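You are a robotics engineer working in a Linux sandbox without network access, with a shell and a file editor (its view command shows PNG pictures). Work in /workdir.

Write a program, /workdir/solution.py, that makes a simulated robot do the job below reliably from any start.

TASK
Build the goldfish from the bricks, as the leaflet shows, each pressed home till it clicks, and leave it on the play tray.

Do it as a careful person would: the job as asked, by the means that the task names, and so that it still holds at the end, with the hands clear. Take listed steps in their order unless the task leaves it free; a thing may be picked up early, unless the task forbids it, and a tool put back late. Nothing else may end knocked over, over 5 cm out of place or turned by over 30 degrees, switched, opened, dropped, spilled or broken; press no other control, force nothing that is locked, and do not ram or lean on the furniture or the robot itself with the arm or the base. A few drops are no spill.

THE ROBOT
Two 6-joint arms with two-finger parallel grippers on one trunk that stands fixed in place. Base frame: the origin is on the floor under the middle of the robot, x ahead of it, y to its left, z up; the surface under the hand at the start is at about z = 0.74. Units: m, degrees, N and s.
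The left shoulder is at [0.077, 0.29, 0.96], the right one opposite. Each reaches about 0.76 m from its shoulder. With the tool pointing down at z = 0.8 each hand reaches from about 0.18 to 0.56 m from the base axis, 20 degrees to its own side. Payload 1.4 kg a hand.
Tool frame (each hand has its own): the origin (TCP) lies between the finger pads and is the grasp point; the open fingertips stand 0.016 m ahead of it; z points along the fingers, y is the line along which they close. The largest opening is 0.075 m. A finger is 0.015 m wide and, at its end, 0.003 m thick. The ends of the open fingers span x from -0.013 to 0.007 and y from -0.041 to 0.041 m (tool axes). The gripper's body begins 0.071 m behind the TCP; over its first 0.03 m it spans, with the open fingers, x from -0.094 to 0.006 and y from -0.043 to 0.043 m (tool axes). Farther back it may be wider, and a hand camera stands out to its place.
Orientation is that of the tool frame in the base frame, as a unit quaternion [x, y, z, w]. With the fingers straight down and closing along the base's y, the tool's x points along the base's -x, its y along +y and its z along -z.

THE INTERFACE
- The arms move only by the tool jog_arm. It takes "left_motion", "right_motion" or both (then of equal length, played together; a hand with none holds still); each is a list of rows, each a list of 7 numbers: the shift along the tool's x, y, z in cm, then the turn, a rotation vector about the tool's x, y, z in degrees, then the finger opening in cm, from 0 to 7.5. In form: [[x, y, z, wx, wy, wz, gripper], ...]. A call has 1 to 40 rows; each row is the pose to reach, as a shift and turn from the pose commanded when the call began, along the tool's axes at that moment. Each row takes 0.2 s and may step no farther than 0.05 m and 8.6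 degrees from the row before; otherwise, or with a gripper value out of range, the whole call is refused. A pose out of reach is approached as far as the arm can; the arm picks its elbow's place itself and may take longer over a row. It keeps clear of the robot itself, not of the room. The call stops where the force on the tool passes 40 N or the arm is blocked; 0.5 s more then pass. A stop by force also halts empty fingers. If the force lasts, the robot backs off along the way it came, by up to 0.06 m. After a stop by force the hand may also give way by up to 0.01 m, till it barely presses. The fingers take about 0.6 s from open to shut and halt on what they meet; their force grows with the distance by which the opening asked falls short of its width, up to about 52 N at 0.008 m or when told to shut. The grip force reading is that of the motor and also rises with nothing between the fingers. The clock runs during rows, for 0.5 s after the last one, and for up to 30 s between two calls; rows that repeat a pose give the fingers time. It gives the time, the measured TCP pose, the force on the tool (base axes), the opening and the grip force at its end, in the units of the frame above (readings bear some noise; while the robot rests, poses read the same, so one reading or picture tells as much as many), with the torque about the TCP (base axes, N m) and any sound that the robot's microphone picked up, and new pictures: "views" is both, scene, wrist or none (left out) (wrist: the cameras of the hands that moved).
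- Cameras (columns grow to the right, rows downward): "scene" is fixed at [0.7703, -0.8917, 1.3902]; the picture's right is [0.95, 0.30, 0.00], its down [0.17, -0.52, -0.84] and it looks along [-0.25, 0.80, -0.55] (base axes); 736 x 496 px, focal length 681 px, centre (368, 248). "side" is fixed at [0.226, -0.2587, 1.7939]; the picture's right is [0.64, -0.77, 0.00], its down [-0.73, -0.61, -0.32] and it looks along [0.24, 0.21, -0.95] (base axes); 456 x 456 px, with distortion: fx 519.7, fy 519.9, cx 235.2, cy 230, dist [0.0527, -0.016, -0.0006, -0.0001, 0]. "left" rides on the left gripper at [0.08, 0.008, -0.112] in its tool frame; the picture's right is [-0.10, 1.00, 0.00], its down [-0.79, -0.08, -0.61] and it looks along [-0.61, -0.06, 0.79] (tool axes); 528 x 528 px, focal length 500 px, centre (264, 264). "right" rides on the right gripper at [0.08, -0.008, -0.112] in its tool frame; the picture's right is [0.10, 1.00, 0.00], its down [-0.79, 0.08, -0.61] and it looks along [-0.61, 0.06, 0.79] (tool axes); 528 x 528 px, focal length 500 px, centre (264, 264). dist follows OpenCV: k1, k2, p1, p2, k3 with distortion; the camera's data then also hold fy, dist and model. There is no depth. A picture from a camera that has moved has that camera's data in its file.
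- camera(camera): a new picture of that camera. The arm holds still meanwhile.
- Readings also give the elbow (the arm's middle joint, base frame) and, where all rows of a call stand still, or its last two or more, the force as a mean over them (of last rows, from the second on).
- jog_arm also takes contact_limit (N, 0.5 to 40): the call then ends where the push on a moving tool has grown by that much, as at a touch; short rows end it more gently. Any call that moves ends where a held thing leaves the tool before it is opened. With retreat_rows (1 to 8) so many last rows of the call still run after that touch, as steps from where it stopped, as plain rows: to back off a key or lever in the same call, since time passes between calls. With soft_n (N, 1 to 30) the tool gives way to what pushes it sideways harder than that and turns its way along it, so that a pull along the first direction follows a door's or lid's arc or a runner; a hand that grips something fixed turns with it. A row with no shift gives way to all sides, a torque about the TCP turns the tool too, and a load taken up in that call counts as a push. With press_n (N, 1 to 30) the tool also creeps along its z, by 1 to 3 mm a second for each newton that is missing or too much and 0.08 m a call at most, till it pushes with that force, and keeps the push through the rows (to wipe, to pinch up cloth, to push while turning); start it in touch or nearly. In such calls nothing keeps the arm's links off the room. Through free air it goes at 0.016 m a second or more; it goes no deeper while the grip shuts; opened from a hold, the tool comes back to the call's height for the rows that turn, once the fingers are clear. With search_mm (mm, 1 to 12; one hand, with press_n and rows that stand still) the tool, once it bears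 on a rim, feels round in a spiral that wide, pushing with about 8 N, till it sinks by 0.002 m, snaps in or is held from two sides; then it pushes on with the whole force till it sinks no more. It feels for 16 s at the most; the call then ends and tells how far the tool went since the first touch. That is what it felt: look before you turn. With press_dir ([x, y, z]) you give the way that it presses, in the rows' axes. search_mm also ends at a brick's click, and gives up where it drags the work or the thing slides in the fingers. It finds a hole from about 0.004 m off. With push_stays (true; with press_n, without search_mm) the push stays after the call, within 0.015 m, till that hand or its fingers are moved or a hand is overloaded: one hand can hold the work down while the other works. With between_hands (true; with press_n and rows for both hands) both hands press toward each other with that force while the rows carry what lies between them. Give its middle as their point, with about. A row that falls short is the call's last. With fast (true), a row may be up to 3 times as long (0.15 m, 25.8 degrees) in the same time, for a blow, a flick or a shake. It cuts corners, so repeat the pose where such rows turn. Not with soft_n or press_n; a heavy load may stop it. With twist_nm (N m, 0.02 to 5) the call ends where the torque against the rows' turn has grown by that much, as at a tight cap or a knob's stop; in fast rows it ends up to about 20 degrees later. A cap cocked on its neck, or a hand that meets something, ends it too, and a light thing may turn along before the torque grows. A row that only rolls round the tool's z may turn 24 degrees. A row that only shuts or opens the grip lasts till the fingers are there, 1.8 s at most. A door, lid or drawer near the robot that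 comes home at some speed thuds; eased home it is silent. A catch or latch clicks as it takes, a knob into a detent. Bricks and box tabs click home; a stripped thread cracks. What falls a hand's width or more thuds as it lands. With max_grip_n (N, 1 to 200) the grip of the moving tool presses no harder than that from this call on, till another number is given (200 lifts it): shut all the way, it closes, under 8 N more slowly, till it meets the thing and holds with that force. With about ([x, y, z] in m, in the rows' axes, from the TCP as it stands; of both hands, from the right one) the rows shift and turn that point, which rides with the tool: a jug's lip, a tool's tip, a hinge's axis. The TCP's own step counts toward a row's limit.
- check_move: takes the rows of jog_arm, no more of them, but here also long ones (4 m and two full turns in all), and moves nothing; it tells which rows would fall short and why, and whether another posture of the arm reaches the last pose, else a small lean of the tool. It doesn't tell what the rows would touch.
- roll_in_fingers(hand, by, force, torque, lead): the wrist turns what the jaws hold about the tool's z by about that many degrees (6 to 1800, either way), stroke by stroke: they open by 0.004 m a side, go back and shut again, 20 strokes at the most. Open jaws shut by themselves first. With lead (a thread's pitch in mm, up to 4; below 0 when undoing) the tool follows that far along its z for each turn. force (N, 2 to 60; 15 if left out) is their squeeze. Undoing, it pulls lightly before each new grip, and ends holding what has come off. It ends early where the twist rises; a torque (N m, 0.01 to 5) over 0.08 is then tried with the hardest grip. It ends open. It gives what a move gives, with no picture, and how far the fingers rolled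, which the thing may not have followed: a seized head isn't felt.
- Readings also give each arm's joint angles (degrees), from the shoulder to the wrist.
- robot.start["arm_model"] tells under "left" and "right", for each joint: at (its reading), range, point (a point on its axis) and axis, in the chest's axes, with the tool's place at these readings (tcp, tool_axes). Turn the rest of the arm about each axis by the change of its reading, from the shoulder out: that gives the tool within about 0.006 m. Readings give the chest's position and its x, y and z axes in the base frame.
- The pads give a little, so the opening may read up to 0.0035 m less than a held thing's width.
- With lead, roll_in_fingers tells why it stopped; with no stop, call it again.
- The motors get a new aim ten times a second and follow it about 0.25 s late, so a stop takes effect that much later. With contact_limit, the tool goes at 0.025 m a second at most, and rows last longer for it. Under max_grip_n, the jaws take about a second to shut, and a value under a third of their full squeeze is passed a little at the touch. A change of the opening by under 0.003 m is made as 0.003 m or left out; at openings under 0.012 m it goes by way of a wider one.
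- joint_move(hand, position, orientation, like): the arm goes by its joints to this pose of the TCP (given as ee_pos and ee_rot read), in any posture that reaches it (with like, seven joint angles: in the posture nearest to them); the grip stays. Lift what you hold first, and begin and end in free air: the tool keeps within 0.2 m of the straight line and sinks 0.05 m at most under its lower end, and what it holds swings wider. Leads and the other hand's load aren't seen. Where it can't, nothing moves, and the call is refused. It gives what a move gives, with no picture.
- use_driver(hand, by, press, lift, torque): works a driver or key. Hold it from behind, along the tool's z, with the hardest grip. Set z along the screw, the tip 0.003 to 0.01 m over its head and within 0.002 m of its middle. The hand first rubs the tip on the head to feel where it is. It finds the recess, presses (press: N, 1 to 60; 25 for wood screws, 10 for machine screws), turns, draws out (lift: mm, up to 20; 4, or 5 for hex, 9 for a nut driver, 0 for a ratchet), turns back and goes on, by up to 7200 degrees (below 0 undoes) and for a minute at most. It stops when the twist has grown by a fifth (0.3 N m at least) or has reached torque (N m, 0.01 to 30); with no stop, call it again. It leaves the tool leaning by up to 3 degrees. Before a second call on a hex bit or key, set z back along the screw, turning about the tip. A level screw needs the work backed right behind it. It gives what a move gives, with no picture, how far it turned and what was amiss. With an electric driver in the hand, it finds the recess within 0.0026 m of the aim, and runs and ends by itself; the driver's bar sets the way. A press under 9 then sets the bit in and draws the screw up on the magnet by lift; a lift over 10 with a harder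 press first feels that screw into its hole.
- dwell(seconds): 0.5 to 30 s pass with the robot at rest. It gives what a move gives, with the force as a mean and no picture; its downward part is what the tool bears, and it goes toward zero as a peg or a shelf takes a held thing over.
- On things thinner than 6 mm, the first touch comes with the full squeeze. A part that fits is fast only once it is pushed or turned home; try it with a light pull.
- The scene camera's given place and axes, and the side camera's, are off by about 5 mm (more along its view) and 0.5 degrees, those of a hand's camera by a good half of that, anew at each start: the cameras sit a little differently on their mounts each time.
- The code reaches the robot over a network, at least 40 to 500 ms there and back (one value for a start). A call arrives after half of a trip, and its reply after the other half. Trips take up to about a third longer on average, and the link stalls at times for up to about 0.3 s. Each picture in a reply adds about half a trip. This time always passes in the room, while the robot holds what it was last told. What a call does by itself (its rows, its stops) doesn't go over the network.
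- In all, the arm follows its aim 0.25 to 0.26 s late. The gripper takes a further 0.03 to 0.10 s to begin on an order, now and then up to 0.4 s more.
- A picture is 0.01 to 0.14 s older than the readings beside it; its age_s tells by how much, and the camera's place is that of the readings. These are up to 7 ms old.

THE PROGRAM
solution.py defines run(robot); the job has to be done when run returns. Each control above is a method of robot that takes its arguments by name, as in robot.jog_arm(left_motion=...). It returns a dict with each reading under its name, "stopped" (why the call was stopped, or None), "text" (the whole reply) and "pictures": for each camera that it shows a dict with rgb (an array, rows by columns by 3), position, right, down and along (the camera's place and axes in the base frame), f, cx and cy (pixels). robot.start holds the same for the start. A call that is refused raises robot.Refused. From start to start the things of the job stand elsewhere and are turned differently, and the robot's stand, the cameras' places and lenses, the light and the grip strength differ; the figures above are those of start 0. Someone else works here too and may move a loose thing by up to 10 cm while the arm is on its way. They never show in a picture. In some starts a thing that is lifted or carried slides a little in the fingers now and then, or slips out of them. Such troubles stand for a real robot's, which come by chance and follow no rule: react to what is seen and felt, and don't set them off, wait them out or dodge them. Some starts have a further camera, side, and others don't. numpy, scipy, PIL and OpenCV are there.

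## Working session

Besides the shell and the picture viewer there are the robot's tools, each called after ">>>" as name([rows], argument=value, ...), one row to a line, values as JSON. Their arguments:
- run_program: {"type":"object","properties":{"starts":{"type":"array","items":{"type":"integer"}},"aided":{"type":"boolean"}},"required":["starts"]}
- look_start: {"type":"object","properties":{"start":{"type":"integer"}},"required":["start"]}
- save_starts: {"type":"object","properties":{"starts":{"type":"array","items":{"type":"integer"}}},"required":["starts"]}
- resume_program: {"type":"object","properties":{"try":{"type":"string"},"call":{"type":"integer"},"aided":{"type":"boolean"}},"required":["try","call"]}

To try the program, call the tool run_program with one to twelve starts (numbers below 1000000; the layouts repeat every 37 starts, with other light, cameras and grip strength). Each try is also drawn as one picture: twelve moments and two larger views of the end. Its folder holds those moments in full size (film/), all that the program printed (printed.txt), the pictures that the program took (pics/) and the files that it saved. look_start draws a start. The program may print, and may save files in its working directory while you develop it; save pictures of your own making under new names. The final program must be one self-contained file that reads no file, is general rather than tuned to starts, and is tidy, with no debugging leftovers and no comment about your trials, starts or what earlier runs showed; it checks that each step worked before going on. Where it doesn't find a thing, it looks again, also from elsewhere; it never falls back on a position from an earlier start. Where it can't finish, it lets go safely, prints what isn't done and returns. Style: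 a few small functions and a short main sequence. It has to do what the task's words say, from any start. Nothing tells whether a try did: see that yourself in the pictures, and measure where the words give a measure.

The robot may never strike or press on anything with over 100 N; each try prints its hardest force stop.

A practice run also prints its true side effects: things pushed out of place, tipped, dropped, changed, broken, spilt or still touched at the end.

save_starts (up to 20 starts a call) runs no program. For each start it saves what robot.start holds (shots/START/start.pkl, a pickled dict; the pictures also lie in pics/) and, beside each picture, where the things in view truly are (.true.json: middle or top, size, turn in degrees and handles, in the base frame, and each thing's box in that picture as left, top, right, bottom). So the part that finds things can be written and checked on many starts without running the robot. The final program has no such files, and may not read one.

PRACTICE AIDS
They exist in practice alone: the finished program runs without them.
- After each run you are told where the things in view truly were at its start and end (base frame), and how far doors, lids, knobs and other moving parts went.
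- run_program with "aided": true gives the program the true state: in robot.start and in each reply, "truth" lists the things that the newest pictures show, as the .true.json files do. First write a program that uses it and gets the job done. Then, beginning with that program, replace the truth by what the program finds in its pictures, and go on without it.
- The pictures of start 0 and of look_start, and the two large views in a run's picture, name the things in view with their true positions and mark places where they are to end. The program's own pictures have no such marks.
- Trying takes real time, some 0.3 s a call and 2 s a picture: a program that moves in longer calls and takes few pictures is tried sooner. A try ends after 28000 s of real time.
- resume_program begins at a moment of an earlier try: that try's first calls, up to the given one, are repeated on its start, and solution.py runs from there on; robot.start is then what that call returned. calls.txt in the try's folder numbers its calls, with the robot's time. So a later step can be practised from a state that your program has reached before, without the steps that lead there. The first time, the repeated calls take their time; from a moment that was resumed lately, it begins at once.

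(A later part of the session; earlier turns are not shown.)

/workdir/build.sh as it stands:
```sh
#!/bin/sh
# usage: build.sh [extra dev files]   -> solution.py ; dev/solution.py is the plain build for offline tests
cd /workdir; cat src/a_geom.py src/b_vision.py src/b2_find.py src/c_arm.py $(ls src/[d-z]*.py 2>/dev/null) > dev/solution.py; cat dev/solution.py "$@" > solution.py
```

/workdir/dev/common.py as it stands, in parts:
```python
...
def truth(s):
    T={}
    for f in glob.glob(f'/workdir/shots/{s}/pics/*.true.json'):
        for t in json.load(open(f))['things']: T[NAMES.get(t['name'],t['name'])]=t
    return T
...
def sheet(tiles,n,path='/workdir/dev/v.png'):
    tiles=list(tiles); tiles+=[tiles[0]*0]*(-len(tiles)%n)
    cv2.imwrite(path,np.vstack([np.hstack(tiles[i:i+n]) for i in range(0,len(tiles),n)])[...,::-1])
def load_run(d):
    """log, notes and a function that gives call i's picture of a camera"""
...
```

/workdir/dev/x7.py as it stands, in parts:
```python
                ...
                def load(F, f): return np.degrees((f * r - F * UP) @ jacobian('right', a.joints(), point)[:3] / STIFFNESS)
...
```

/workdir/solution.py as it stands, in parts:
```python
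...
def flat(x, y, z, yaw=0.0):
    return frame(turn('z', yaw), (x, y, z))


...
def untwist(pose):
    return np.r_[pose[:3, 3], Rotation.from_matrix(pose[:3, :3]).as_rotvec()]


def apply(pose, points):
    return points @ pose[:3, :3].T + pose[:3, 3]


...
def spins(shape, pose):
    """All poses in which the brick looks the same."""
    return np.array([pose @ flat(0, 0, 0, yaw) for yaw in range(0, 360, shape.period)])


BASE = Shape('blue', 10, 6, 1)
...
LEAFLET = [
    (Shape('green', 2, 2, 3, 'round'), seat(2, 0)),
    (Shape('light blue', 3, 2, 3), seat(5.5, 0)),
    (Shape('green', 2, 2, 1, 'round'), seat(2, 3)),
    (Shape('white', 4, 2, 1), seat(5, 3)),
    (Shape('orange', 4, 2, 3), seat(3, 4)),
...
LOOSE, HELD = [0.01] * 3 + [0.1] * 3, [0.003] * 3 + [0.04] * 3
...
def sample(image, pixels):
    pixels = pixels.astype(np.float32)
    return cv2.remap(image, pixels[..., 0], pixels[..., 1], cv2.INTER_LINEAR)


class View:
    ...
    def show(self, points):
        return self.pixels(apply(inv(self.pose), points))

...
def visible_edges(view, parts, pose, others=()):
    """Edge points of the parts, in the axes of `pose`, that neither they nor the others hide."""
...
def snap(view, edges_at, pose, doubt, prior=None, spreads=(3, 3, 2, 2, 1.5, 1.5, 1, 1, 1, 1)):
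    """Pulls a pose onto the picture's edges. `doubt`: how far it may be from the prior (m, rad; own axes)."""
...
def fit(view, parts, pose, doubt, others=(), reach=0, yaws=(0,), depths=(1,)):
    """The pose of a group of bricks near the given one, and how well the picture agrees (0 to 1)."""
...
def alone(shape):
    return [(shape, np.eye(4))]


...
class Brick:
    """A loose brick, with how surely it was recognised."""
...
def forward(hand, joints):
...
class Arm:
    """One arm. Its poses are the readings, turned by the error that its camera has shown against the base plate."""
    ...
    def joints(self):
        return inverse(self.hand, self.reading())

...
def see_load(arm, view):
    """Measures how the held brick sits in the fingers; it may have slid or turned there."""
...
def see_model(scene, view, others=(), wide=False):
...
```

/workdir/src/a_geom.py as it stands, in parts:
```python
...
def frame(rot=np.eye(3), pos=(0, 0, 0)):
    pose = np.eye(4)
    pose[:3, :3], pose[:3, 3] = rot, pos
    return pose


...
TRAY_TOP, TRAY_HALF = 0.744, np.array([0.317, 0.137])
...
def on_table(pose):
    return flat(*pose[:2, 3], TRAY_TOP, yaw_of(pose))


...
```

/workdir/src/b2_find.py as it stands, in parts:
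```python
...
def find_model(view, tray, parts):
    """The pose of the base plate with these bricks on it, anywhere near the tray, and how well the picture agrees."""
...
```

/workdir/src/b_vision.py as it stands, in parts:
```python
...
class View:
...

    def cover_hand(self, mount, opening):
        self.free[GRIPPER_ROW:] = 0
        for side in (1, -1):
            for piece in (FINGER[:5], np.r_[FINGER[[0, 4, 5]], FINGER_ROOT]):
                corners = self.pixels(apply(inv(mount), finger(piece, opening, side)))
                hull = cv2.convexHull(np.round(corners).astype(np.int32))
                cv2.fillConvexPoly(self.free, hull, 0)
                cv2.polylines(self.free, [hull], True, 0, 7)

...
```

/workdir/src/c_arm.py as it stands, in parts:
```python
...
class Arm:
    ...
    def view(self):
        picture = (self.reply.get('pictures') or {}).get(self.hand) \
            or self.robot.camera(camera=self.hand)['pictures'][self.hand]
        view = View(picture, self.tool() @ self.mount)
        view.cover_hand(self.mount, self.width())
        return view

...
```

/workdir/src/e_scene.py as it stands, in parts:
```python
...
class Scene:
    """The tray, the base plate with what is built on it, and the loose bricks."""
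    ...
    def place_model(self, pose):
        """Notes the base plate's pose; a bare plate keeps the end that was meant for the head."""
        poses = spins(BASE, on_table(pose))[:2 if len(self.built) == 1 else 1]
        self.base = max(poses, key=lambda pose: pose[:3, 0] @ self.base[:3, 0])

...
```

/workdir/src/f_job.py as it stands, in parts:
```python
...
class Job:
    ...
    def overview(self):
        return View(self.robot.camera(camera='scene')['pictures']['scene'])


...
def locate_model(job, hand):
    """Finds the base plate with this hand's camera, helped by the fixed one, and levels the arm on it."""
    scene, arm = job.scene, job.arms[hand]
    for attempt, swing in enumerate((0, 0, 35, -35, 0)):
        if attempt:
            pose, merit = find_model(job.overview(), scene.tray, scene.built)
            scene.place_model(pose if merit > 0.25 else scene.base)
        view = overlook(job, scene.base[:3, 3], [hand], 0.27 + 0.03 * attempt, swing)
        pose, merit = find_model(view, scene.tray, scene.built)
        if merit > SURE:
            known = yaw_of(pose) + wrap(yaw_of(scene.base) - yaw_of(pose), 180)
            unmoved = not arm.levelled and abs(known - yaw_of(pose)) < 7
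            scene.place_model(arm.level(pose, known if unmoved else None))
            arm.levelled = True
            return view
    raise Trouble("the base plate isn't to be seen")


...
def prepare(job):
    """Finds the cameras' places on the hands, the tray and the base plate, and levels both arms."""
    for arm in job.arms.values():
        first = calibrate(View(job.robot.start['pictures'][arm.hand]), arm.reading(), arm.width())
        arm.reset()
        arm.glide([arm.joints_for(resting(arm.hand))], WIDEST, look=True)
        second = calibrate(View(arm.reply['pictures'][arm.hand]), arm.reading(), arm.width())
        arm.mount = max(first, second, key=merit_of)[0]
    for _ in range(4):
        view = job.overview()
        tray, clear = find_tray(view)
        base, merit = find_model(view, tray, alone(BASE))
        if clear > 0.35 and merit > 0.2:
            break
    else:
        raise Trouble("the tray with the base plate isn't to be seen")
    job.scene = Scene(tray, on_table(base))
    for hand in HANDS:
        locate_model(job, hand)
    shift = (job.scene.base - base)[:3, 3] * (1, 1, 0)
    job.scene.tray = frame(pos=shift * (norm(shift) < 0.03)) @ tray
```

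```bash
cd /workdir && python - <<'EOF'
s=open('src/b_vision.py').read()
s=s.replace("""    def cover_hand(""",'''    def grounded(self, pose):
        """The pose moved along the line of sight till it lies flat on the tray."""
        ray = (pose - self.pose)[:3, 3]
        return on_table(frame(pos=ray * (TRAY_TOP - pose[2, 3]) / ray[2]) @ pose)

    def cover_hand(''')
open('src/b_vision.py','w').write(s)
s=open('src/f_job.py').read()
s=s.replace("""            pose, merit = find_model(job.overview(), scene.tray, scene.built)
            scene.place_model(pose if merit > 0.25 else scene.base)
""","""            view = job.overview()
            pose, merit = find_model(view, scene.tray, scene.built)
            scene.place_model(view.grounded(pose) if merit > 0.25 else scene.base)
""")
s=s.replace("""    job.scene = Scene(tray, on_table(base))
""","""    base = view.grounded(base)
    job.scene = Scene(tray, base)
""")
open('src/f_job.py','w').write(s)
EOF
./build.sh dev/tap.py dev/trace.py; cd dev; python - <<'EOF'
from common import *
for s in range(37):
    T=truth(s); t=T['play tray']; b=T['blue 6x10 plate']; print(s,t['top'][:2],t['yaw'],b['centre'][:2],end=' | ' if s%3<2 else '\n')
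EOF
```

```text
0 [0.532, -0.088] -89.0 [0.465, -0.091] | 1 [0.518, 0.089] 88.0 [0.585, 0.088] | 2 [0.501, -0.027] 94.0 [0.567, -0.02]
3 [0.448, -0.025] -102.0 [0.382, -0.012] | 4 [0.516, -0.01] -89.0 [0.449, -0.012] | 5 [0.525, 0.019] 101.0 [0.59, 0.032]
6 [0.513, 0.015] 84.0 [0.58, 0.009] | 7 [0.499, 0.062] -82.0 [0.433, 0.051] | 8 [0.486, 0.087] -83.0 [0.42, 0.077]
9 [0.534, 0.034] -97.0 [0.467, 0.041] | 10 [0.482, 0.106] 104.0 [0.546, 0.124] | 11 [0.513, 0.205] 92.0 [0.58, 0.209]
12 [0.504, -0.005] -88.0 [0.438, -0.008] | 13 [0.547, -0.023] -86.0 [0.481, -0.029] | 14 [0.507, 0.006] -99.0 [0.441, 0.014]
15 [0.521, -0.021] -94.0 [0.454, -0.018] | 16 [0.498, 0.066] -82.0 [0.432, 0.056] | 17 [0.506, 0.071] 70.0 [0.569, 0.05]
18 [0.517, 0.003] 91.0 [0.584, 0.005] | 19 [0.518, -0.021] 95.0 [0.585, -0.014] | 20 [0.52, -0.093] -110.0 [0.457, -0.072]
21 [0.487, -0.144] -99.0 [0.421, -0.134] | 22 [0.484, 0.053] 108.0 [0.547, 0.076] | 23 [0.461, 0.013] -83.0 [0.395, 0.004]
24 [0.538, -0.104] -78.0 [0.472, -0.119] | 25 [0.526, 0.005] -90.0 [0.459, 0.004] | 26 [0.505, 0.082] -82.0 [0.439, 0.072]
27 [0.474, -0.026] 81.0 [0.54, -0.035] | 28 [0.408, 0.081] 99.0 [0.474, 0.093] | 29 [0.525, 0.013] -93.0 [0.458, 0.015]
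30 [0.53, 0.006] -83.0 [0.464, -0.003] | 31 [0.519, 0.058] 73.0 [0.584, 0.04] | 32 [0.444, 0.02] 75.0 [0.508, 0.004]
33 [0.496, 0.143] 81.0 [0.562, 0.134] | 34 [0.502, 0.103] -88.0 [0.435, 0.099] | 35 [0.545, 0.001] -92.0 [0.478, 0.001]
36 [0.555, -0.005] -89.0 [0.489, -0.008] | 
```

>>> run_program(starts=[140,0,13])

```text
start 140: the program ran to its end; ended at 217 s after 74 calls; force stops 0; side effects: none; picture: runs/015_start140/film.png
truly, at the start (base frame, m): play tray top [0.525, 0.013, 0.744], turned -93.0 degrees; blue base plate middle [0.458, 0.015, 0.749], turned 88.0 degrees; light blue two-by-three brick middle [0.612, 0.029, 0.756], turned -94.0 degrees; green round brick middle [0.42, -0.12, 0.756], turned -92.0 degrees; white two-by-four building plate middle [0.501, 0.277, 0.749], turned -90.0 degrees; green round plate middle [0.481, -0.127, 0.749], turned 89.0 degrees; orange two-by-four brick middle [0.562, 0.275, 0.756], turned 88.0 degrees; orange two-by-three brick middle [0.538, -0.198, 0.756], turned 90.0 degrees; yellow two-by-four building plate middle [0.475, -0.206, 0.749], turned 87.0 degrees; orange two-by-three building plate middle [0.616, 0.107, 0.749], turned -94.0 degrees; orange two-by-four building plate middle [0.624, 0.269, 0.749], turned -92.0 degrees; orange two-by-two brick middle [0.417, -0.186, 0.756], turned -96.0 degrees; orange two-by-two sloped brick middle [0.539, -0.131, 0.756], turned -95.0 degrees; red two-by-two sloped brick middle [0.5, 0.2, 0.756], turned 84.0 degrees; white one-by-two brick middle [0.433, 0.3, 0.756], turned -96.0 degrees; black round brick middle [0.429, 0.243, 0.756], turned 89.0 degrees
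truly, at the end (base frame, m): play tray top [0.525, 0.013, 0.744], turned -93.0 degrees; blue base plate middle [0.458, 0.015, 0.749], turned 88.0 degrees; light blue two-by-three brick middle [0.458, 0.023, 0.762], turned -92.0 degrees; green round brick middle [0.456, -0.033, 0.762], turned 88.0 degrees; white two-by-four building plate middle [0.502, 0.277, 0.749], turned -90.0 degrees; green round plate middle [0.428, -0.114, 0.749], turned 79.0 degrees; orange two-by-four brick middle [0.562, 0.275, 0.756], turned 88.0 degrees; orange two-by-three brick middle [0.538, -0.198, 0.756], turned 90.0 degrees; yellow two-by-four building plate middle [0.475, -0.206, 0.749], turned 87.0 degrees; orange two-by-three building plate middle [0.616, 0.107, 0.749], turned -94.0 degrees; orange two-by-four building plate middle [0.624, 0.269, 0.749], turned -92.0 degrees; orange two-by-two brick middle [0.417, -0.186, 0.756], turned -96.0 degrees; orange two-by-two sloped brick middle [0.54, -0.131, 0.756], turned -95.0 degrees; red two-by-two sloped brick middle [0.5, 0.2, 0.756], turned 84.0 degrees; white one-by-two brick middle [0.433, 0.3, 0.756], turned -96.0 degrees; black round brick middle [0.429, 0.243, 0.756], turned 89.0 degrees
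t aim 0.0 away [0. 0. 0.] side -1 q [-36.  59.  60.  58.  -9.  57.]
65     come_ne [-3.52 -1.11  8.03  8.02  0.16  0.19] d 0.6 m 0.58 0.64 F 0.9
66     line_up [-4.91 -0.13  5.2   5.1   0.17  0.44] d 0.6 m 0.58 0.64 F 0.5
67     draw_in [-2.13 -0.15  4.52  4.41  0.16  0.41] d 0.6 m 0.59 0.64 F 4.1
67     draw_in [-1.96 -0.46  4.11  3.99  0.16  0.4 ] d 1.14 m 0.59 0.64 F 4.1
68     draw_in [ 0.09 -0.18  3.36  3.29  0.08  0.22] d 1.14 m 0.59 0.63 F 2.5
69     ['heard: click']
69     press_h [ 0.16 -0.24 -0.28 -0.29  0.02  0.05] d 1.14 m 0.57 0.64 F 23.8
72 DONE 2 merit 0.63 clock 205.8 real 299
72 STEP 3 green 2x2 round plate
72  take green 2x2 round plate right yaw 0 tilt 9 tip [0.   0.   2.14] at [ 482.6 -130.6  743.3   -1.7    0.5]
74 TROUBLE in see_brick the green 2x2 round plate isn't where it was
Traceback (most recent call last):
  File "solution.py", line 1418, in run
    try: _run(robot)
         ~~~~^^^^^^^
  File "solution.py", line 1347, in run
    add_brick(job, step)
    ~~~~~~~~~^^^^^^^^^^^
  File "solution.py", line 1378, in g
    try: r = f(*a, **k)
             ~^^^^^^^^^
  File "solution.py", line 1334, in add_brick
    arm = fetch(job, step)
  File "solution.py", line 1326, in fetch
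    return take(job, brick, route, lambda tool: step.suits(tool, route[1].width))
  File "solution.py", line 1378, in g
    try: r = f(*a, **k)
             ~^^^^^^^^^
  File "solution.py", line 1146, in take
    brick.pose = straddle(scene, arm, grip, source,
                 ~~~~~~~~^^^^^^^^^^^^^^^^^^^^^^^^^^
  File "solution.py", line 1378, in g
    try: r = f(*a, **k)
             ~^^^^^^^^^
  File "solution.py", line 1128, in straddle
    pose, bias = see(arm.view(), pose, True), np.zeros(3)
                 ~~~^^^^^^^^^^^^^^^^^^^^^^^^
  File "solution.py", line 1147, in <lambda>
    lambda view, pose, wide: see_brick(scene, view, brick.shape, pose, wide), good)
                             ~~~~~~~~~^^^^^^^^^^^^^^^^^^^^^^^^^^^^^^^^^^^^^^
  File "solution.py", line 1378, in g
    try: r = f(*a, **k)
             ~^^^^^^^^^
  File "solution.py", line 1095, in see_brick
    raise Missing(f"the {shape.name} isn't where it was")
<run_path>.Missing: the green 2x2 round plate isn't where it was
real time 309 in calls 285 calls 75 pictures 59 clock 216.9

start 0: the program ran to its end; ended at 371 s after 151 calls; force stops 0; side effects: goldfish is still touched; picture: runs/015_start0/film.png
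truly, at the start (base frame, m): play tray top [0.532, -0.088, 0.744], turned -89.0 degrees; blue base plate middle [0.465, -0.091, 0.749], turned 92.0 degrees; light blue two-by-three brick middle [0.617, -0.066, 0.756], turned -89.0 degrees; green round brick middle [0.437, -0.229, 0.756], turned -87.0 degrees; white two-by-four building plate middle [0.489, 0.173, 0.749], turned -86.0 degrees; green round plate middle [0.499, -0.231, 0.749], turned 93.0 degrees; orange two-by-four brick middle [0.549, 0.176, 0.756], turned 93.0 degrees; orange two-by-three brick middle [0.561, -0.297, 0.756], turned 94.0 degrees; yellow two-by-four building plate middle [0.499, -0.31, 0.749], turned 92.0 degrees; orange two-by-three building plate middle [0.616, 0.012, 0.749], turned -90.0 degrees; orange two-by-four building plate middle [0.612, 0.174, 0.749], turned -88.0 degrees; orange two-by-two brick middle [0.439, -0.295, 0.756], turned -91.0 degrees; orange two-by-two sloped brick middle [0.557, -0.231, 0.756], turned -90.0 degrees; red two-by-two sloped brick middle [0.493, 0.096, 0.756], turned 89.0 degrees; white one-by-two brick middle [0.418, 0.191, 0.756], turned -92.0 degrees; black round brick middle [0.419, 0.134, 0.756], turned 93.0 degrees
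truly, at the end (base frame, m): play tray top [0.532, -0.088, 0.744], turned -89.0 degrees; blue base plate middle [0.464, -0.092, 0.777], turned 91.0 degrees; light blue two-by-three brick middle [0.464, -0.084, 0.79], turned 91.0 degrees; green round brick middle [0.465, -0.14, 0.791], turned -178.0 degrees; white two-by-four building plate middle [0.464, -0.092, 0.803], turned -89.0 degrees; green round plate middle [0.465, -0.14, 0.803], turned 92.0 degrees; orange two-by-four brick middle [0.465, -0.124, 0.816], turned -88.0 degrees; orange two-by-three brick middle [0.464, -0.068, 0.819], turned 91.0 degrees; yellow two-by-four building plate middle [0.499, -0.31, 0.749], turned 92.0 degrees; orange two-by-three building plate middle [0.616, 0.012, 0.749], turned -90.0 degrees; orange two-by-four building plate middle [0.612, 0.174, 0.749], turned -88.0 degrees; orange two-by-two brick middle [0.439, -0.295, 0.756], turned -91.0 degrees; orange two-by-two sloped brick middle [0.557, -0.231, 0.756], turned -90.0 degrees; red two-by-two sloped brick middle [0.493, 0.096, 0.756], turned 89.0 degrees; white one-by-two brick middle [0.418, 0.191, 0.756], turned -92.0 degrees; black round brick middle [0.419, 0.134, 0.756], turned 93.0 degrees
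_in [ 2.1   1.28  4.02  3.9  -0.41  0.36] d -0.05 m 0.5 0.64 F 5.6
136     finish  [-0.98  1.   32.34 32.07 -0.44  1.49] d -0.05 m 0.52 0.63 F -1.8
136   attempt aim 0.0 away [0.48 0.88 0.01] side 1 q [ 30.  50.  66.  60.  12. -65.]
137     come_ne [ 3.51  1.71 14.22 14.08  0.11  0.22] d -0.05 m 0.54 0.64 F 0.3
138     line_up [ 3.38  1.2  13.72 13.57 -0.01  0.25] d -0.05 m 0.5 0.64 F 0.5
139     line_up [ 2.45 -0.14 14.02 13.82 -0.01  0.8 ] d -0.05 m 0.51 0.63 F -0.4
140     draw_in [ 1.72 -0.29  5.3   5.11 -0.03  0.91] d -0.05 m 0.49 0.64 F 4.7
140     draw_in [ 2.16  0.64  4.19  3.99 -0.02  0.91] d 1.46 m 0.49 0.64 F 4.7
142     finish  [ 1.11  1.69 29.75 29.45  0.08  1.37] d 1.46 m 0.52 0.63 F -1.6
142   attempt aim 0.4 away [0.48 0.88 0.01] side 1 q [ 30.  50.  66.  59.  12. -66.]
143     come_ne [ 4.28  3.16 11.87 11.69  0.07  0.41] d 1.46 m 0.53 0.64 F -0.1
144     line_up [ 3.42 -0.54 11.87 11.59 -0.13  0.9 ] d 1.46 m 0.5 0.64 F -0.4
145     line_up [ 3.55  0.81 11.25 11.08 -0.03  0.41] d 1.46 m 0.51 0.64 F -0.6
146     line_up [ 3.06 -1.44 11.95 11.6  -0.19  1.29] d 1.46 m 0.51 0.64 F -0.6
147     line_up [ 2.71  0.63 10.56 10.41 -0.04  0.55] d 1.46 m 0.51 0.64 F -0.4
148     line_up [ 1.72 -0.03 10.57 10.39 -0.05  0.84] d 1.46 m 0.51 0.62 F -0.2
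149     draw_in [-0.28 -1.63  3.6   3.35 -0.15  1.3 ] d 1.46 m 0.47 0.63 F 5.1
151 TROUBLE in see_model the base plate isn't where it was
Traceback (most recent call last):
  File "solution.py", line 1418, in run
    try: _run(robot)
         ~~~~^^^^^^^
  File "solution.py", line 1347, in run
    add_brick(job, step)
    ~~~~~~~~~^^^^^^^^^^^
  File "solution.py", line 1378, in g
    try: r = f(*a, **k)
             ~^^^^^^^^^
  File "solution.py", line 1335, in add_brick
    Seating(scene, arm, step).finish()
    ~~~~~~~~~~~~~~~~~~~~~~~~~~~~~~~~^^
  File "solution.py", line 1310, in finish
    self.look()
    ~~~~~~~~~^^
  File "solution.py", line 1378, in g
    try: r = f(*a, **k)
             ~^^^^^^^^^
  File "solution.py", line 1237, in look
    seat = see_model(self.scene, view, [(self.step.shape, brick)], wide) @ self.step.place
           ~~~~~~~~~^^^^^^^^^^^^^^^^^^^^^^^^^^^^^^^^^^^^^^^^^^^^^^^^^^^^
  File "solution.py", line 1378, in g
    try: r = f(*a, **k)
             ~^^^^^^^^^
  File "solution.py", line 1120, in see_model
    raise Trouble("the base plate isn't where it was")
<run_path>.Trouble: the base plate isn't where it was
real time 637 in calls 599 calls 152 pictures 123 clock 371.4

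start 13: the program ran to its end; ended at 292 s after 97 calls; force stops 0; side effects: goldfish is still touched; picture: runs/015_start13/film.png
truly, at the start (base frame, m): play tray top [0.547, -0.023, 0.744], turned -86.0 degrees; blue base plate middle [0.481, -0.029, 0.749], turned 95.0 degrees; light blue two-by-three brick middle [0.631, 0.004, 0.756], turned -87.0 degrees; green round brick middle [0.459, -0.168, 0.756], turned -85.0 degrees; white two-by-four building plate middle [0.492, 0.236, 0.749], turned -83.0 degrees; green round plate middle [0.521, -0.167, 0.749], turned 96.0 degrees; orange two-by-four brick middle [0.552, 0.241, 0.756], turned 95.0 degrees; orange two-by-three brick middle [0.587, -0.231, 0.756], turned 97.0 degrees; yellow two-by-four building plate middle [0.525, -0.247, 0.749], turned 94.0 degrees; orange two-by-three building plate middle [0.626, 0.081, 0.749], turned -87.0 degrees; orange two-by-four building plate middle [0.614, 0.243, 0.749], turned -85.0 degrees; orange two-by-two brick middle [0.465, -0.234, 0.756], turned -89.0 degrees; orange two-by-two sloped brick middle [0.58, -0.165, 0.756], turned -88.0 degrees; red two-by-two sloped brick middle [0.499, 0.159, 0.756], turned 91.0 degrees; white one-by-two brick middle [0.42, 0.25, 0.756], turned -89.0 degrees; black round brick middle [0.424, 0.193, 0.756], turned 96.0 degrees
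truly, at the end (base frame, m): play tray top [0.547, -0.023, 0.744], turned -86.0 degrees; blue base plate middle [0.478, -0.03, 0.749], turned 95.0 degrees; light blue two-by-three brick middle [0.477, -0.022, 0.762], turned -85.0 degrees; green round brick middle [0.482, -0.077, 0.762], turned 5.0 degrees; white two-by-four building plate middle [0.475, -0.027, 0.791], turned -85.0 degrees; green round plate middle [0.482, -0.077, 0.775], turned -175.0 degrees; orange two-by-four brick middle [0.552, 0.241, 0.756], turned 95.0 degrees; orange two-by-three brick middle [0.587, -0.231, 0.756], turned 97.0 degrees; yellow two-by-four building plate middle [0.525, -0.247, 0.749], turned 94.0 degrees; orange two-by-three building plate middle [0.626, 0.081, 0.749], turned -87.0 degrees; orange two-by-four building plate middle [0.614, 0.243, 0.749], turned -85.0 degrees; orange two-by-two brick middle [0.465, -0.234, 0.756], turned -89.0 degrees; orange two-by-two sloped brick middle [0.58, -0.165, 0.756], turned -88.0 degrees; red two-by-two sloped brick middle [0.499, 0.159, 0.756], turned 91.0 degrees; white one-by-two brick middle [0.421, 0.25, 0.756], turned -89.0 degrees; black round brick middle [0.424, 0.193, 0.756], turned 96.0 degrees
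press_h [ 0.29  1.32 -1.3  -1.35  0.11  0.26] d 0.6 m 0.48 0.57 F 16.8
81 DONE 3 merit 0.55 clock 245.9 real 373
81 STEP 4 white 2x4 plate
81  take white 2x4 plate left yaw -180 tilt 16 tip [ 8.   -0.    2.85] at [492.4 235.8 744.2  97.3   0.4]
83   see white 2x4 plate [-2.18  1.43  0.13  0.44  0.43 -0.11] 0.66
84   see white 2x4 plate [ 0.23 -0.13 -0.15  0.12  0.06 -0.07] 0.59
84   straddled [-0.52 -1.08 -0.27 -0.29 -0.06  0.02]
86   held [ 0.24 -0.04 -0.53  0.31 -0.21  0.23] 0.61 0.0305
87     __init_ [-3.8  13.6  27.55 27.23  0.08  1.64] d 0.6 m 0.59 0.72 F -0.2
87   attempt aim 0.0 away [-0.66  0.75 -0.  ] side -1 q [-36.  59.  53.  55. -11.  48.]
88     come_ne [-3.68  1.09 11.08 11.01 -0.1   0.36] d 0.6 m 0.59 0.71 F 1.3
89     line_up [-2.97 -0.53 11.08 10.93 -0.19  0.6 ] d 0.6 m 0.6 0.71 F -0.7
90     line_up [-3.47 -0.02 11.87 11.79 -0.14  0.53] d 0.6 m 0.6 0.71 F -0.9
91     draw_in [-1.78  0.13  4.23  4.12 -0.2   0.48] d 0.6 m 0.6 0.71 F 8.1
91     draw_in [-1.7   0.02  4.11  4.   -0.2   0.49] d 0.79 m 0.6 0.71 F 8.1
92     draw_in [-0.54 -0.02  3.67  3.53 -0.16  0.64] d 0.79 m 0.61 0.71 F 3.4
93     press_h [-0.47 -0.01  3.67  3.57 -0.08  0.43] d 0.79 m 0.61 0.71 F 23.8
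94     press_h [-0.45  0.02  3.74  3.66 -0.09  0.24] d 0.79 m 0.6 0.71 F 31.9
95     press_h [-0.34 -0.05  3.62  3.47 -0.12  0.73] d 0.79 m 0.62 0.71 F 38.4
97 TROUBLE in see_model the base plate isn't where it was
Traceback (most recent call last):
  File "solution.py", line 1418, in run
    try: _run(robot)
         ~~~~^^^^^^^
  File "solution.py", line 1347, in run
    add_brick(job, step)
    ~~~~~~~~~^^^^^^^^^^^
  File "solution.py", line 1378, in g
    try: r = f(*a, **k)
             ~^^^^^^^^^
  File "solution.py", line 1335, in add_brick
    Seating(scene, arm, step).finish()
    ~~~~~~~~~~~~~~~~~~~~~~~~~~~~~~~~^^
  File "solution.py", line 1310, in finish
    self.look()
    ~~~~~~~~~^^
  File "solution.py", line 1378, in g
    try: r = f(*a, **k)
             ~^^^^^^^^^
  File "solution.py", line 1237, in look
    seat = see_model(self.scene, view, [(self.step.shape, brick)], wide) @ self.step.place
           ~~~~~~~~~^^^^^^^^^^^^^^^^^^^^^^^^^^^^^^^^^^^^^^^^^^^^^^^^^^^^
  File "solution.py", line 1378, in g
    try: r = f(*a, **k)
             ~^^^^^^^^^
  File "solution.py", line 1120, in see_model
    raise Trouble("the base plate isn't where it was")
<run_path>.Trouble: the base plate isn't where it was
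real time 467 in calls 440 calls 98 pictures 79 clock 291.3
```

```bash
cd /workdir && head -150 runs/015_start0/printed.txt | cut -c1-170 | sed -E 's/  +/ /g'
```

```text
0 mount [ 77.84 6.35 -108.3 -28.51 -31.64 91.75] 0.85
2 mount [ 77.88 6.3 -108.38 -28.53 -31.62 91.76] 0.85
2 mount [ 81.17 -7.02 -111.71 -30.54 -27.89 80.97] 0.89
4 mount [ 81.12 -7.1 -111.79 -30.53 -27.86 80.92] 0.87
5 tray [524. -72. 744. -90. 0.] 0.58
5 find_model [452.4 -84.6 754.5 92.3 2.5] 0.44
6 find_model [ 468.5 -103.3 750.3 95.8 3.2] 0.64
6 level left [ 1.33 2.89 -3.55] [ 461.4 -100.6 745.3 92.3 0. ]
8 find_model [461.4 -76.6 744.8 97. 3.9] 0.62
8 level right [-3.53 1.56 -4.62] [464.4 -87.6 742.6 92.3 0. ]
9 noted right 5 of 17 [('white 1x2 brick', 0.57), ('green 2x2 round brick', 0.53)]
10 noted right 6 of 17 [('white 1x2 brick', 0.57), ('green 2x2 round brick', 0.53)]
11 noted right 8 of 17 [('white 1x2 brick', 0.57), ('green 2x2 round brick', 0.53)]
12 noted right 14 of 17 [('white 1x2 brick', 0.57), ('green 2x2 round brick', 0.53)]
14 noted left 16 of 17 [('white 1x2 brick', 0.57), ('green 2x2 round brick', 0.53)]
15 noted left 16 of 17 [('white 1x2 brick', 0.57), ('green 2x2 round brick', 0.53)]
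16 noted left 16 of 17 [('white 1x2 brick', 0.57), ('green 2x2 round brick', 0.53)]
18 noted right 16 of 17 [('white 1x2 brick', 0.57), ('green 2x2 round brick', 0.53)]
19 noted right 16 of 17 [('white 1x2 brick', 0.57), ('green 2x2 round brick', 0.53)]
20 noted right 16 of 17 [('white 1x2 brick', 0.57), ('green 2x2 round brick', 0.53)]
21 noted right 16 of 17 [('green 2x2 round brick', 0.53)]
22 noted right 16 of 17 []
23 noted right 16 of 17 []
24 noted right 17 of 17 []
24 plate [464.4 -87.6 744. 92.3 0. ]
24 STEP 1 green 2x2 round brick
24 take green 2x2 round brick right yaw -120 tilt 9 tip [0. 0. 7.94] at [ 436.3 -223.7 743.7 -177.6 0.2]
25 see green 2x2 round brick [-5.88 1.79 0.21 0.65 0.81 0.51] 0.59
26 see green 2x2 round brick [ 1.88 -0.33 -0.5 0.15 -0.02 0.08] 0.59
26 straddled [ 1.44 -2.34 -0.35 -0.97 -0.4 0.41]
28 held [-0.96 -0.79 0.07 1.31 1.48 -0.85] 0.58 0.0309
29 __init_ [-2.25 0.29 16.54 16.14 -0.48 2.07] d 0.6 m 0.58 0.67 F 0.0
29 attempt aim 0.0 away [0. 0. 0.] side -1 q [19. 43. 88. 39. -1. 41.]
30 come_ne [-4.8 0.45 8.39 8.37 -0.26 0.39] d 0.6 m 0.57 0.67 F 0.1
31 line_up [-4.62 -0.47 8.42 8.34 -0.35 0.43] d 0.6 m 0.56 0.67 F 0.0
32 line_up [-4.65 0.58 8.37 8.35 -0.08 0.27] d 0.6 m 0.57 0.67 F -0.9
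33 line_up [-4.59 -0.27 8.33 8.31 0.01 0.16] d 0.6 m 0.57 0.67 F 0.0
34 line_up [-4.59 1. 8.31 8.28 0.11 0.31] d 0.6 m 0.55 0.66 F -0.6
35 line_up [-4.61 0.78 8.3 8.3 -0.03 0.2 ] d 0.6 m 0.56 0.67 F -0.7
36 line_up [-4.61 -0.17 8.35 8.35 0.09 0.08] d 0.6 m 0.58 0.67 F 0.6
37 draw_in [-0.01 0.37 3.43 3.39 0.12 0.31] d 0.6 m 0.57 0.66 F 4.6
38 ['heard: click']
38 press_h [0.03 0.24 0.16 0.11 0. 0.37] d 0.6 m 0.57 0.66 F 17.1
41 DONE 1 merit 0.65 clock 120.1 real 159
41 STEP 2 light blue 2x3 brick
41 take light blue 2x3 brick right yaw -90 tilt 36 tip [ 0. 0. 10.53] at [625.8 -61.9 746.6 91.3 1.5]
42 see light blue 2x3 brick [-5.51 5.83 3.24 0.22 3.63 0.07] 0.55
43 see light blue 2x3 brick [ 0.27 0.03 -0.31 -0.1 -0.05 -0.2 ] 0.54
44 see light blue 2x3 brick [ 2.72 1.02 0.09 0.01 -0.03 0.23] 0.57
44 straddled [-0.77 -1.65 -0.65 -2.94 1.27 2.5 ]
46 held [-0.84 0.86 -0.85 -0.86 3.69 0.42] 0.6 0.0473
46 put_down [ 562.9 -177.2 744. 92.7 0. ]
50 see light blue 2x3 brick [-1.78 -1.91 0.11 -1.22 4.06 -0.1 ] 0.55
50 take light blue 2x3 brick right yaw 0 tilt 2 tip [0. 0. 7.21] at [ 565.1 -178.6 744. -87.5 0. ]
51 see light blue 2x3 brick [-4.34 -4.05 3.01 0.61 -0.88 -0.97] 0.67
52 see light blue 2x3 brick [-3.97 -1.85 -0.12 0.03 -0.01 0.4 ] 0.63
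53 see light blue 2x3 brick [ 0.36 -0.09 0.59 -0.26 -0. -0.24] 0.63
54 see light blue 2x3 brick [ 2.61 0.79 -0.41 0.35 0.04 -0.08] 0.63
54 straddled [ 1.92 0.49 -1.77 0.57 1.06 -0.12]
56 held [ 2.2 -0.01 -1.45 0.18 -0.89 0.15] 0.62 0.0307
57 __init_ [-7.08 -2.45 21.53 21.22 0.24 1.24] d 0.6 m 0.61 0.63 F 0.8
57 attempt aim 0.0 away [0. 0. 0.] side -1 q [ 32. 52. 72. 54. 4. -65.]
58 come_ne [-2.38 0.44 10.33 10.3 -0.23 0.44] d 0.6 m 0.61 0.63 F 0.8
59 line_up [-3.18 0.34 10.18 10.12 -0.21 0.52] d 0.6 m 0.61 0.63 F -0.5
60 line_up [-2.94 -0.32 9.98 9.91 -0.18 0.43] d 0.6 m 0.61 0.64 F -0.2
61 line_up [-4.5 1.29 7.34 7.3 -0.23 0.72] d 0.6 m 0.61 0.63 F -0.4
62 line_up [-4.97 -0.18 6.98 6.87 -0.2 0.65] d 0.6 m 0.62 0.63 F 0.2
63 draw_in [-2.55 -0.1 4.24 4.1 -0.19 0.67] d 0.6 m 0.61 0.64 F 4.1
63 draw_in [-2.52 -0.05 4.14 4. -0.19 0.67] d 0.71 m 0.61 0.64 F 4.1
64 draw_in [-1.68 -0.04 4.21 4.03 -0.2 0.74] d 0.71 m 0.61 0.62 F 3.1
64 draw_in [-1.67 -0.03 4.18 4. -0.2 0.74] d 0.75 m 0.61 0.62 F 3.1
65 draw_in [ 0.23 0.08 3.79 3.66 -0.14 0.41] d 0.75 m 0.61 0.63 F 2.2
66 draw_in [-0.11 0.24 3.04 2.93 0.03 0.44] d 0.75 m 0.61 0.62 F 3.3
67 ['heard: click']
67 press_h [-0.05 0.17 -0.19 -0.23 0.07 0.12] d 0.75 m 0.59 0.63 F 20.1
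70 DONE 2 merit 0.63 clock 187.7 real 281
70 STEP 3 green 2x2 round plate
70 take green 2x2 round plate right yaw 0 tilt 9 tip [0. 0. 2.14] at [ 505.6 -239.4 741.7 93.6 0.9]
71 see green 2x2 round plate [13.34 0.31 2.18 -1.25 0.02 -0.68] 0.58
72 see green 2x2 round plate [ 2.7 1.48 -0.24 -0.43 0.01 -0.08] 0.55
72 straddled [ 1.24 -0.72 -0.94 -2.09 -1.14 0.24]
74 held [ 1.42 -0.15 -1.25 -1.91 1.01 -0.05] 0.57 0.0304
75 __init_ [-4.51 0.12 12.34 12.14 0.5 2.07] d 0.6 m 0.56 0.6 F -0.4
75 attempt aim 0.0 away [0. 0. 0.] side -1 q [ 22. 45. 81. 51. 14. -74.]
76 come_ne [-4.04 0.57 5.64 5.65 -0.14 0.83] d 0.6 m 0.56 0.61 F 0.8
77 line_up [-4.1 0.19 5.62 5.62 -0.2 0.82] d 0.6 m 0.56 0.61 F -0.5
78 draw_in [-0.24 -0.05 3.46 3.38 0.16 0.48] d 0.6 m 0.55 0.61 F 2.1
79 ['heard: click']
79 press_h [ 0.1 0.82 -0.76 -0.83 0.13 0.52] d 0.6 m 0.55 0.61 F 19.0
82 DONE 3 merit 0.59 clock 210.1 real 326
82 STEP 4 white 2x4 plate
82 take white 2x4 plate left yaw -180 tilt 23 tip [ 8. -0. 3.54] at [487. 171.6 744.6 94.2 0.8]
84 see white 2x4 plate [-0.73 1.17 2.04 0.96 0.23 -0.16] 0.62
85 see white 2x4 plate [ 2.1 -1.57 -0.55 0.12 0.22 0.45] 0.59
86 see white 2x4 plate [ 0.3 -0.07 0.14 -0.35 -0.13 0.1 ] 0.58
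86 straddled [ 1.04 -0.72 -0.1 -0.96 -0.51 0.42]
88 held [-2.59 -0.1 0.58 0.12 -0.5 0.22] 0.57 0.0307
89 __init_ [-6.57 20.55 22.76 22.48 0.44 2.7 ] d 0.6 m 0.59 0.67 F 0.1
89 attempt aim 0.0 away [-0.66 0.75 -0. ] side -1 q [-40. 57. 59. 43. -16. 42.]
90 come_ne [-3.5 2.09 13.35 13.17 0.09 0.64] d 0.6 m 0.61 0.67 F 1.0
91 line_up [-3.92 -0.2 12.71 12.42 -0.05 0.73] d 0.6 m 0.6 0.67 F 0.0
92 draw_in [-1.13 -0.2 4.4 4.3 -0.1 0.38] d 0.6 m 0.6 0.68 F 2.9
92 draw_in [-0.83 -0.56 4.11 4.01 -0.09 0.4 ] d 1.17 m 0.6 0.68 F 2.9
93 draw_in [-0.82 -0.56 4.09 3.99 -0.09 0.37] d 1.17 m 0.61 0.68 F 2.7
94 draw_in [-0.48 -0.49 4.07 3.95 -0.08 0.39] d 1.17 m 0.61 0.68 F 4.1
95 draw_in [ 0.17 -0.04 3.4 3.29 -0.18 0.48] d 1.17 m 0.6 0.68 F 2.9
96 ['heard: click']
96 press_h [ 0.22 -0.22 0.01 -0.11 -0.24 0.51] d 1.17 m 0.6 0.68 F 20.6
99 DONE 4 merit 0.64 clock 253.2 real 418
99 STEP 5 orange 2x4 brick
99 take orange 2x4 brick left yaw -180 tilt 9 tip [0. 0. 7.94] at [552.8 171.8 744.3 92.5 0.4]
100 see orange 2x4 brick [ 4.81 4.12 2.63 0.25 -0.6 0.48] 0.6
101 see orange 2x4 brick [-0.88 -0.24 -2.13 0.07 0.28 -0.02] 0.6
102 see orange 2x4 brick [-2.71 0.94 0.2 0.06 -0.02 -0.15] 0.6
102 straddled [ 2.12 0.37 0.63 0. -0.53 -0.14]
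104 held [-1.34 0.06 1.24 0.23 -0.76 -0.01] 0.59 0.0307
104 put_down [461.7 19.7 744. 121.5 0. ]
108 see orange 2x4 brick [ 0.3 -0.44 1.58 -0.11 0.16 -0.23] 0.59
108 take orange 2x4 brick right yaw 0 tilt 2 tip [0. 0. 7.21] at [462. 21.4 744. -58.7 0. ]
110 see orange 2x4 brick [-12.84 5.44 3.73 -0.26 -0.6 0.18] 0.64
111 see orange 2x4 brick [-1.55 0.13 0.38 0.62 0.27 -0.02] 0.64
112 see orange 2x4 brick [ 1.34 0.05 -0.27 -0.12 -0.26 -0.07] 0.64
112 straddled [-0.24 0.71 -1.85 -0.11 0.49 -0.11]
114 held [-0.28 -0.14 -0.53 0.11 -0.31 -0.09] 0.6 0.0307
115 __init_ [-17.4 -11. 21.7 21.34 -0.28 3.48] d 0.6 m 0.59 0.62 F -0.2
115 attempt aim 0.0 away [0. 0. 0.] side -1 q [ 26. 45. 78. 57. 6. -70.]
116 come_ne [-2.13 -0.37 11.54 11.32 -0.21 0.56] d 0.6 m 0.59 0.62 F 0.9
117 line_up [-2.6 -0.56 11.16 11.03 -0.17 0.4 ] d 0.6 m 0.58 0.62 F -0.1
118 line_up [-2.98 -0.36 9.73 9.62 -0.25 0.36] d 0.6 m 0.6 0.61 F -0.5
119 line_up [-3.06 -0.14 9.29 9.14 -0.22 0.45] d 0.6 m 0.59 0.61 F -0.9
120 draw_in [-0.26 -0.12 3.55 3.31 0.02 0.55] d 0.6 m 0.6 0.61 F 4.6
121 ['heard: click']
121 press_h [-0.27 -0.12 0.03 -0.1 0.17 0.34] d 0.6 m 0.59 0.61 F 25.3
124 DONE 5 merit 0.59 clock 317.3 real 524
124 STEP 6 orange 2x3 brick
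124 take orange 2x3 brick right yaw 0 tilt 9 tip [-8. 0. 7.94] at [ 571.6 -301. 744.9 94.7 1.3]
125 see orange 2x3 brick [ 5.73 2.62 -1.01 -0.52 0.25 -0.35] 0.59
126 see orange 2x3 brick [ 3.26 1.36 -0.44 -0.25 -0.51 0.03] 0.56
127 see orange 2x3 brick [-0.38 0.21 0.44 0.21 0.08 -0.03] 0.57
127 straddled [-0.85 0.45 1.65 -1.53 -0.55 0.12]
129 held [-0.68 -0.43 1.76 -1.64 0.41 -0.43] 0.55 0.0309
130 __init_ [-4.59 -0.83 29.7 29.44 0.66 2.02] d 0.6 m 0.52 0.63 F -0.4
130 attempt aim 0.0 away [0.47 0.88 0.01] side 1 q [ 30. 49. 68. 59. 13. -67.]
131 come_ne [ 5.41 2.32 12.34 12.08 -0.66 0.6 ] d 0.6 m 0.53 0.64 F 0.7
132 line_up [ 0.39 -0.74 13.46 13.23 -0.77 1.37] d 0.6 m 0.5 0.64 F -0.8
133 line_up [ 0.55 0.21 14.88 14.66 -0.64 1.22] d 0.6 m 0.51 0.63 F 0.1
134 draw_in [ 2.21 1.56 3.65 3.52 -0.41 0.44] d 0.6 m 0.49 0.64 F 5.6
134 draw_in [ 2.1 1.28 4.02 3.9 -0.41 0.36] d -0.05 m 0.5 0.64 F 5.6
136 finish [-0.98 1. 32.34 32.07 -0.44 1.49] d -0.05 m 0.52 0.63 F -1.8
136 attempt aim 0.0 away [0.48 0.88 0.01] side 1 q [ 30. 50. 66. 60. 12. -65.]
```

```bash
cd /workdir && cat >> dev/common.py <<'EOF'
def replay(d,i):
    """view, scene and load (shape, world pose) as they were when call i's picture was first looked at"""
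    import solution as S
    log,notes,pic=load_run(d) if isinstance(d,str) else d
    st=[n for n in notes if n[0]==i and n[1]=='view'][0][2]; h=st['hand']; A=st['arms'][h]
    class R: start=log[i][2]
    a=S.Arm(R,h); a.error,a.mount=A['error'],A['mount']; a.reply={**log[i][2],'pictures':{h:pic(i,h)}}
    sc=S.Scene(st['tray'],st['base']); sc.built=S.alone(S.BASE)+S.LEAFLET[:st['built']-1]; sc.loose=[S.Brick(S.LEAFLET[k][0],p,s) for k,p,s in st['loose']]
    a.load=A['load'] and S.Brick(S.LEAFLET[A['load'][0]][0],*A['load'][1:])
    return a.view(),sc,a
def draw(v,items,box=None,k=2,gain=1):
    """items: (parts, pose, colour[, others])"""
    import solution as S
    x0,y0,x1,y1=box or (0,0,528,400)
    im=cv2.resize(np.uint8(255*(v.rgb[y0:y1,x0:x1]/255)**(1/gain)),None,fx=k,fy=k,interpolation=cv2.INTER_CUBIC)
    for parts,pose,col,*o in items:
        e=S.visible_edges(v,parts,pose,*o)
        for p in ((v.show(S.apply(pose,e[:,:3]))-(x0,y0)+.5)*k-.5).round().astype(int):
            if 0<=p[0]<im.shape[1] and 0<=p[1]<im.shape[0]: im[p[1],p[0]]=col
    return im
EOF
cd dev && python - <<'EOF'
from common import *
from solution import *
tiles=[]
for d,i in (('015_start0',140),('015_start0',149),('015_start13',93),('015_start13',78)):
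    v,sc,a=replay(d,i); b=see_load(a,v); o=[(a.load.shape,b)]; p=see_model(sc,v,o)
    tiles.append(draw(v,[(alone(a.load.shape),b,(0,255,0)),(sc.built,p,(255,0,255),o)],(120,60,420,330),2.5,1.4))
sheet(tiles,2)
EOF
```

```text
(no output)
```

View /workdir/dev/v.png

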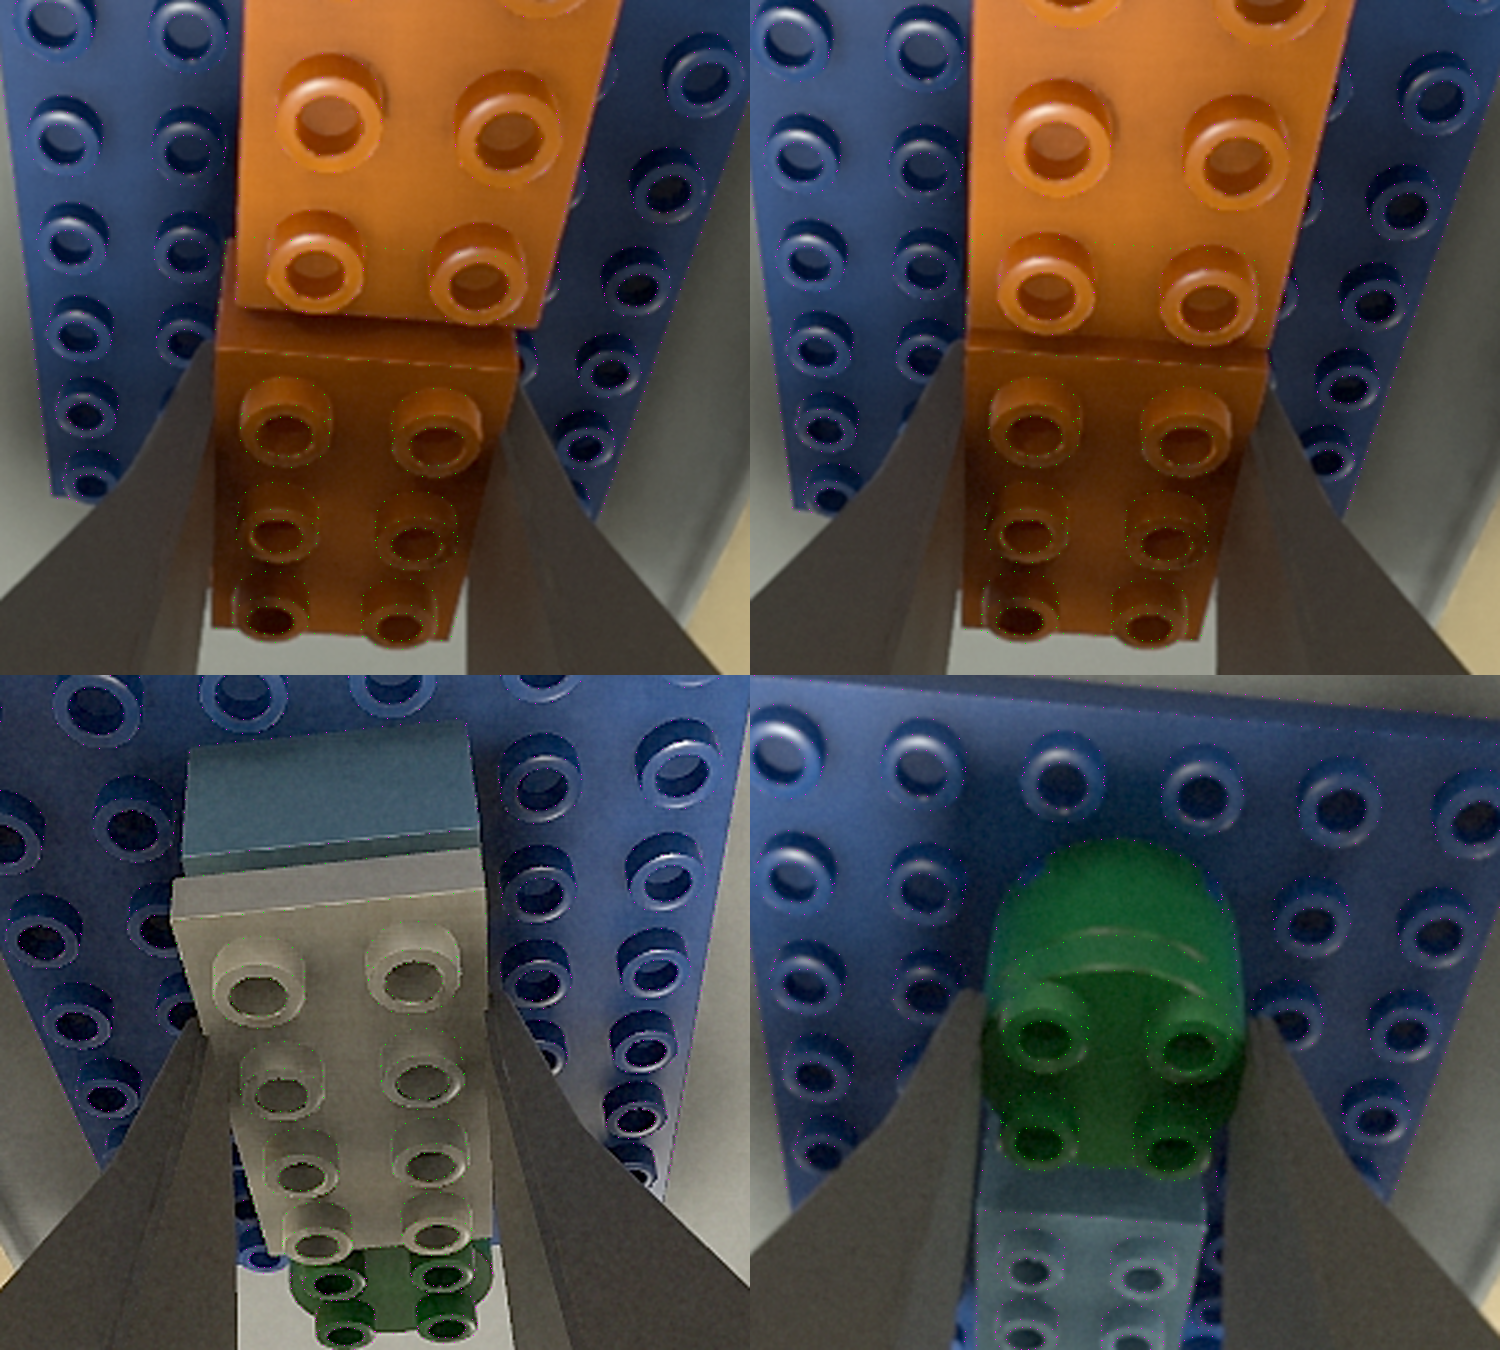

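```bash
cd /workdir/dev && cat > m9.py <<'EOF'
from common import *
from solution import *
from scipy.optimize import least_squares
SH={s.name:s for s,_ in LEAFLET}; SH[BASE.name]=BASE
import sys
out={}
for d,s,last in (('015_start0',0,125),('015_start13',13,85),('015_start140',29,64)):
    run=load_run(d); log,notes,pic=run; T=truth(s); seen=set()
    for n in notes:
        if n[1]!='view' or n[0] in seen or n[0]>last: continue
        seen.add(n[0]); v,sc,a=replay(run,n[0])
        if not a.levelled or len(log[n[0]][1].get(a.hand+'_motion',[]))<8: continue
        tb=flat(*T[BASE.name]['centre'][:2],TRAY_TOP,T[BASE.name]['yaw']); tb=max(spins(BASE,tb),key=lambda p:p[:3,0]@sc.base[:3,0])
        parts=[(SH[k],flat(*t['centre'][:2],TRAY_TOP,t['yaw'])) for k,t in T.items() if k in SH and 'sloped' not in k and k!=BASE.name]
        parts=[(x,p) for x,p in parts if n[0]<25 or any(b.shape is x and norm(b.pose[:2,3]-p[:2,3])<.025 for b in sc.loose)]+[(x,tb@p) for x,p in sc.built]
        tool=a.tool(); parts=[(x,inv(tool)@p) for x,p in parts if sample(v.free,v.show(p[:3,3][None])[None])[0,0]>0]
        if not parts: continue
        o=[(a.load.shape,tool@a.load.pose)] if a.load else []
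        pose,m=fit(v,parts,tool,LOOSE,o,reach=70,yaws=(-2,0,2)); pose,m=snap(v,lambda p:visible_edges(v,parts,p,o),pose,LOOSE,tool)
        if m>.42: out.setdefault((d,a.hand),[]).append((n[0],a.joints(),tool@inv(pose)@tool,m,tool))
pickle.dump(out,open('m9.pkl','wb'))
EOF
timeout 560 python m9.py; cat > m10.py <<'EOF'
from common import *
from solution import *
from scipy.optimize import least_squares
out=pickle.load(open('m9.pkl','rb'))
def err(A,B): return np.r_[(A-B)[:3,3]*1000,np.degrees(untwist(A@inv(B))[3:])]
for (d,h),L in out.items():
    f=lambda x: np.array([err(t,forward(h,q+x[:6]))*[1,1,1,3,3,3] for _,q,t,m,_ in L]).ravel()
    x=least_squares(f,np.zeros(6),loss='soft_l1',f_scale=2).x
    print(d,h,len(L),'offsets',x)
    print('   raw ',np.sqrt((np.array([err(t,forward(h,q)) for _,q,t,m,_ in L])**2).mean(0)))
    print('   now ',np.sqrt((np.array([err(t,tool) for _,q,t,m,tool in L])**2).mean(0)))
    print('   fit ',np.sqrt((np.array([err(t,forward(h,q+x)) for _,q,t,m,_ in L])**2).mean(0)))
EOF
python m10.py
```

```text
(no output)
```

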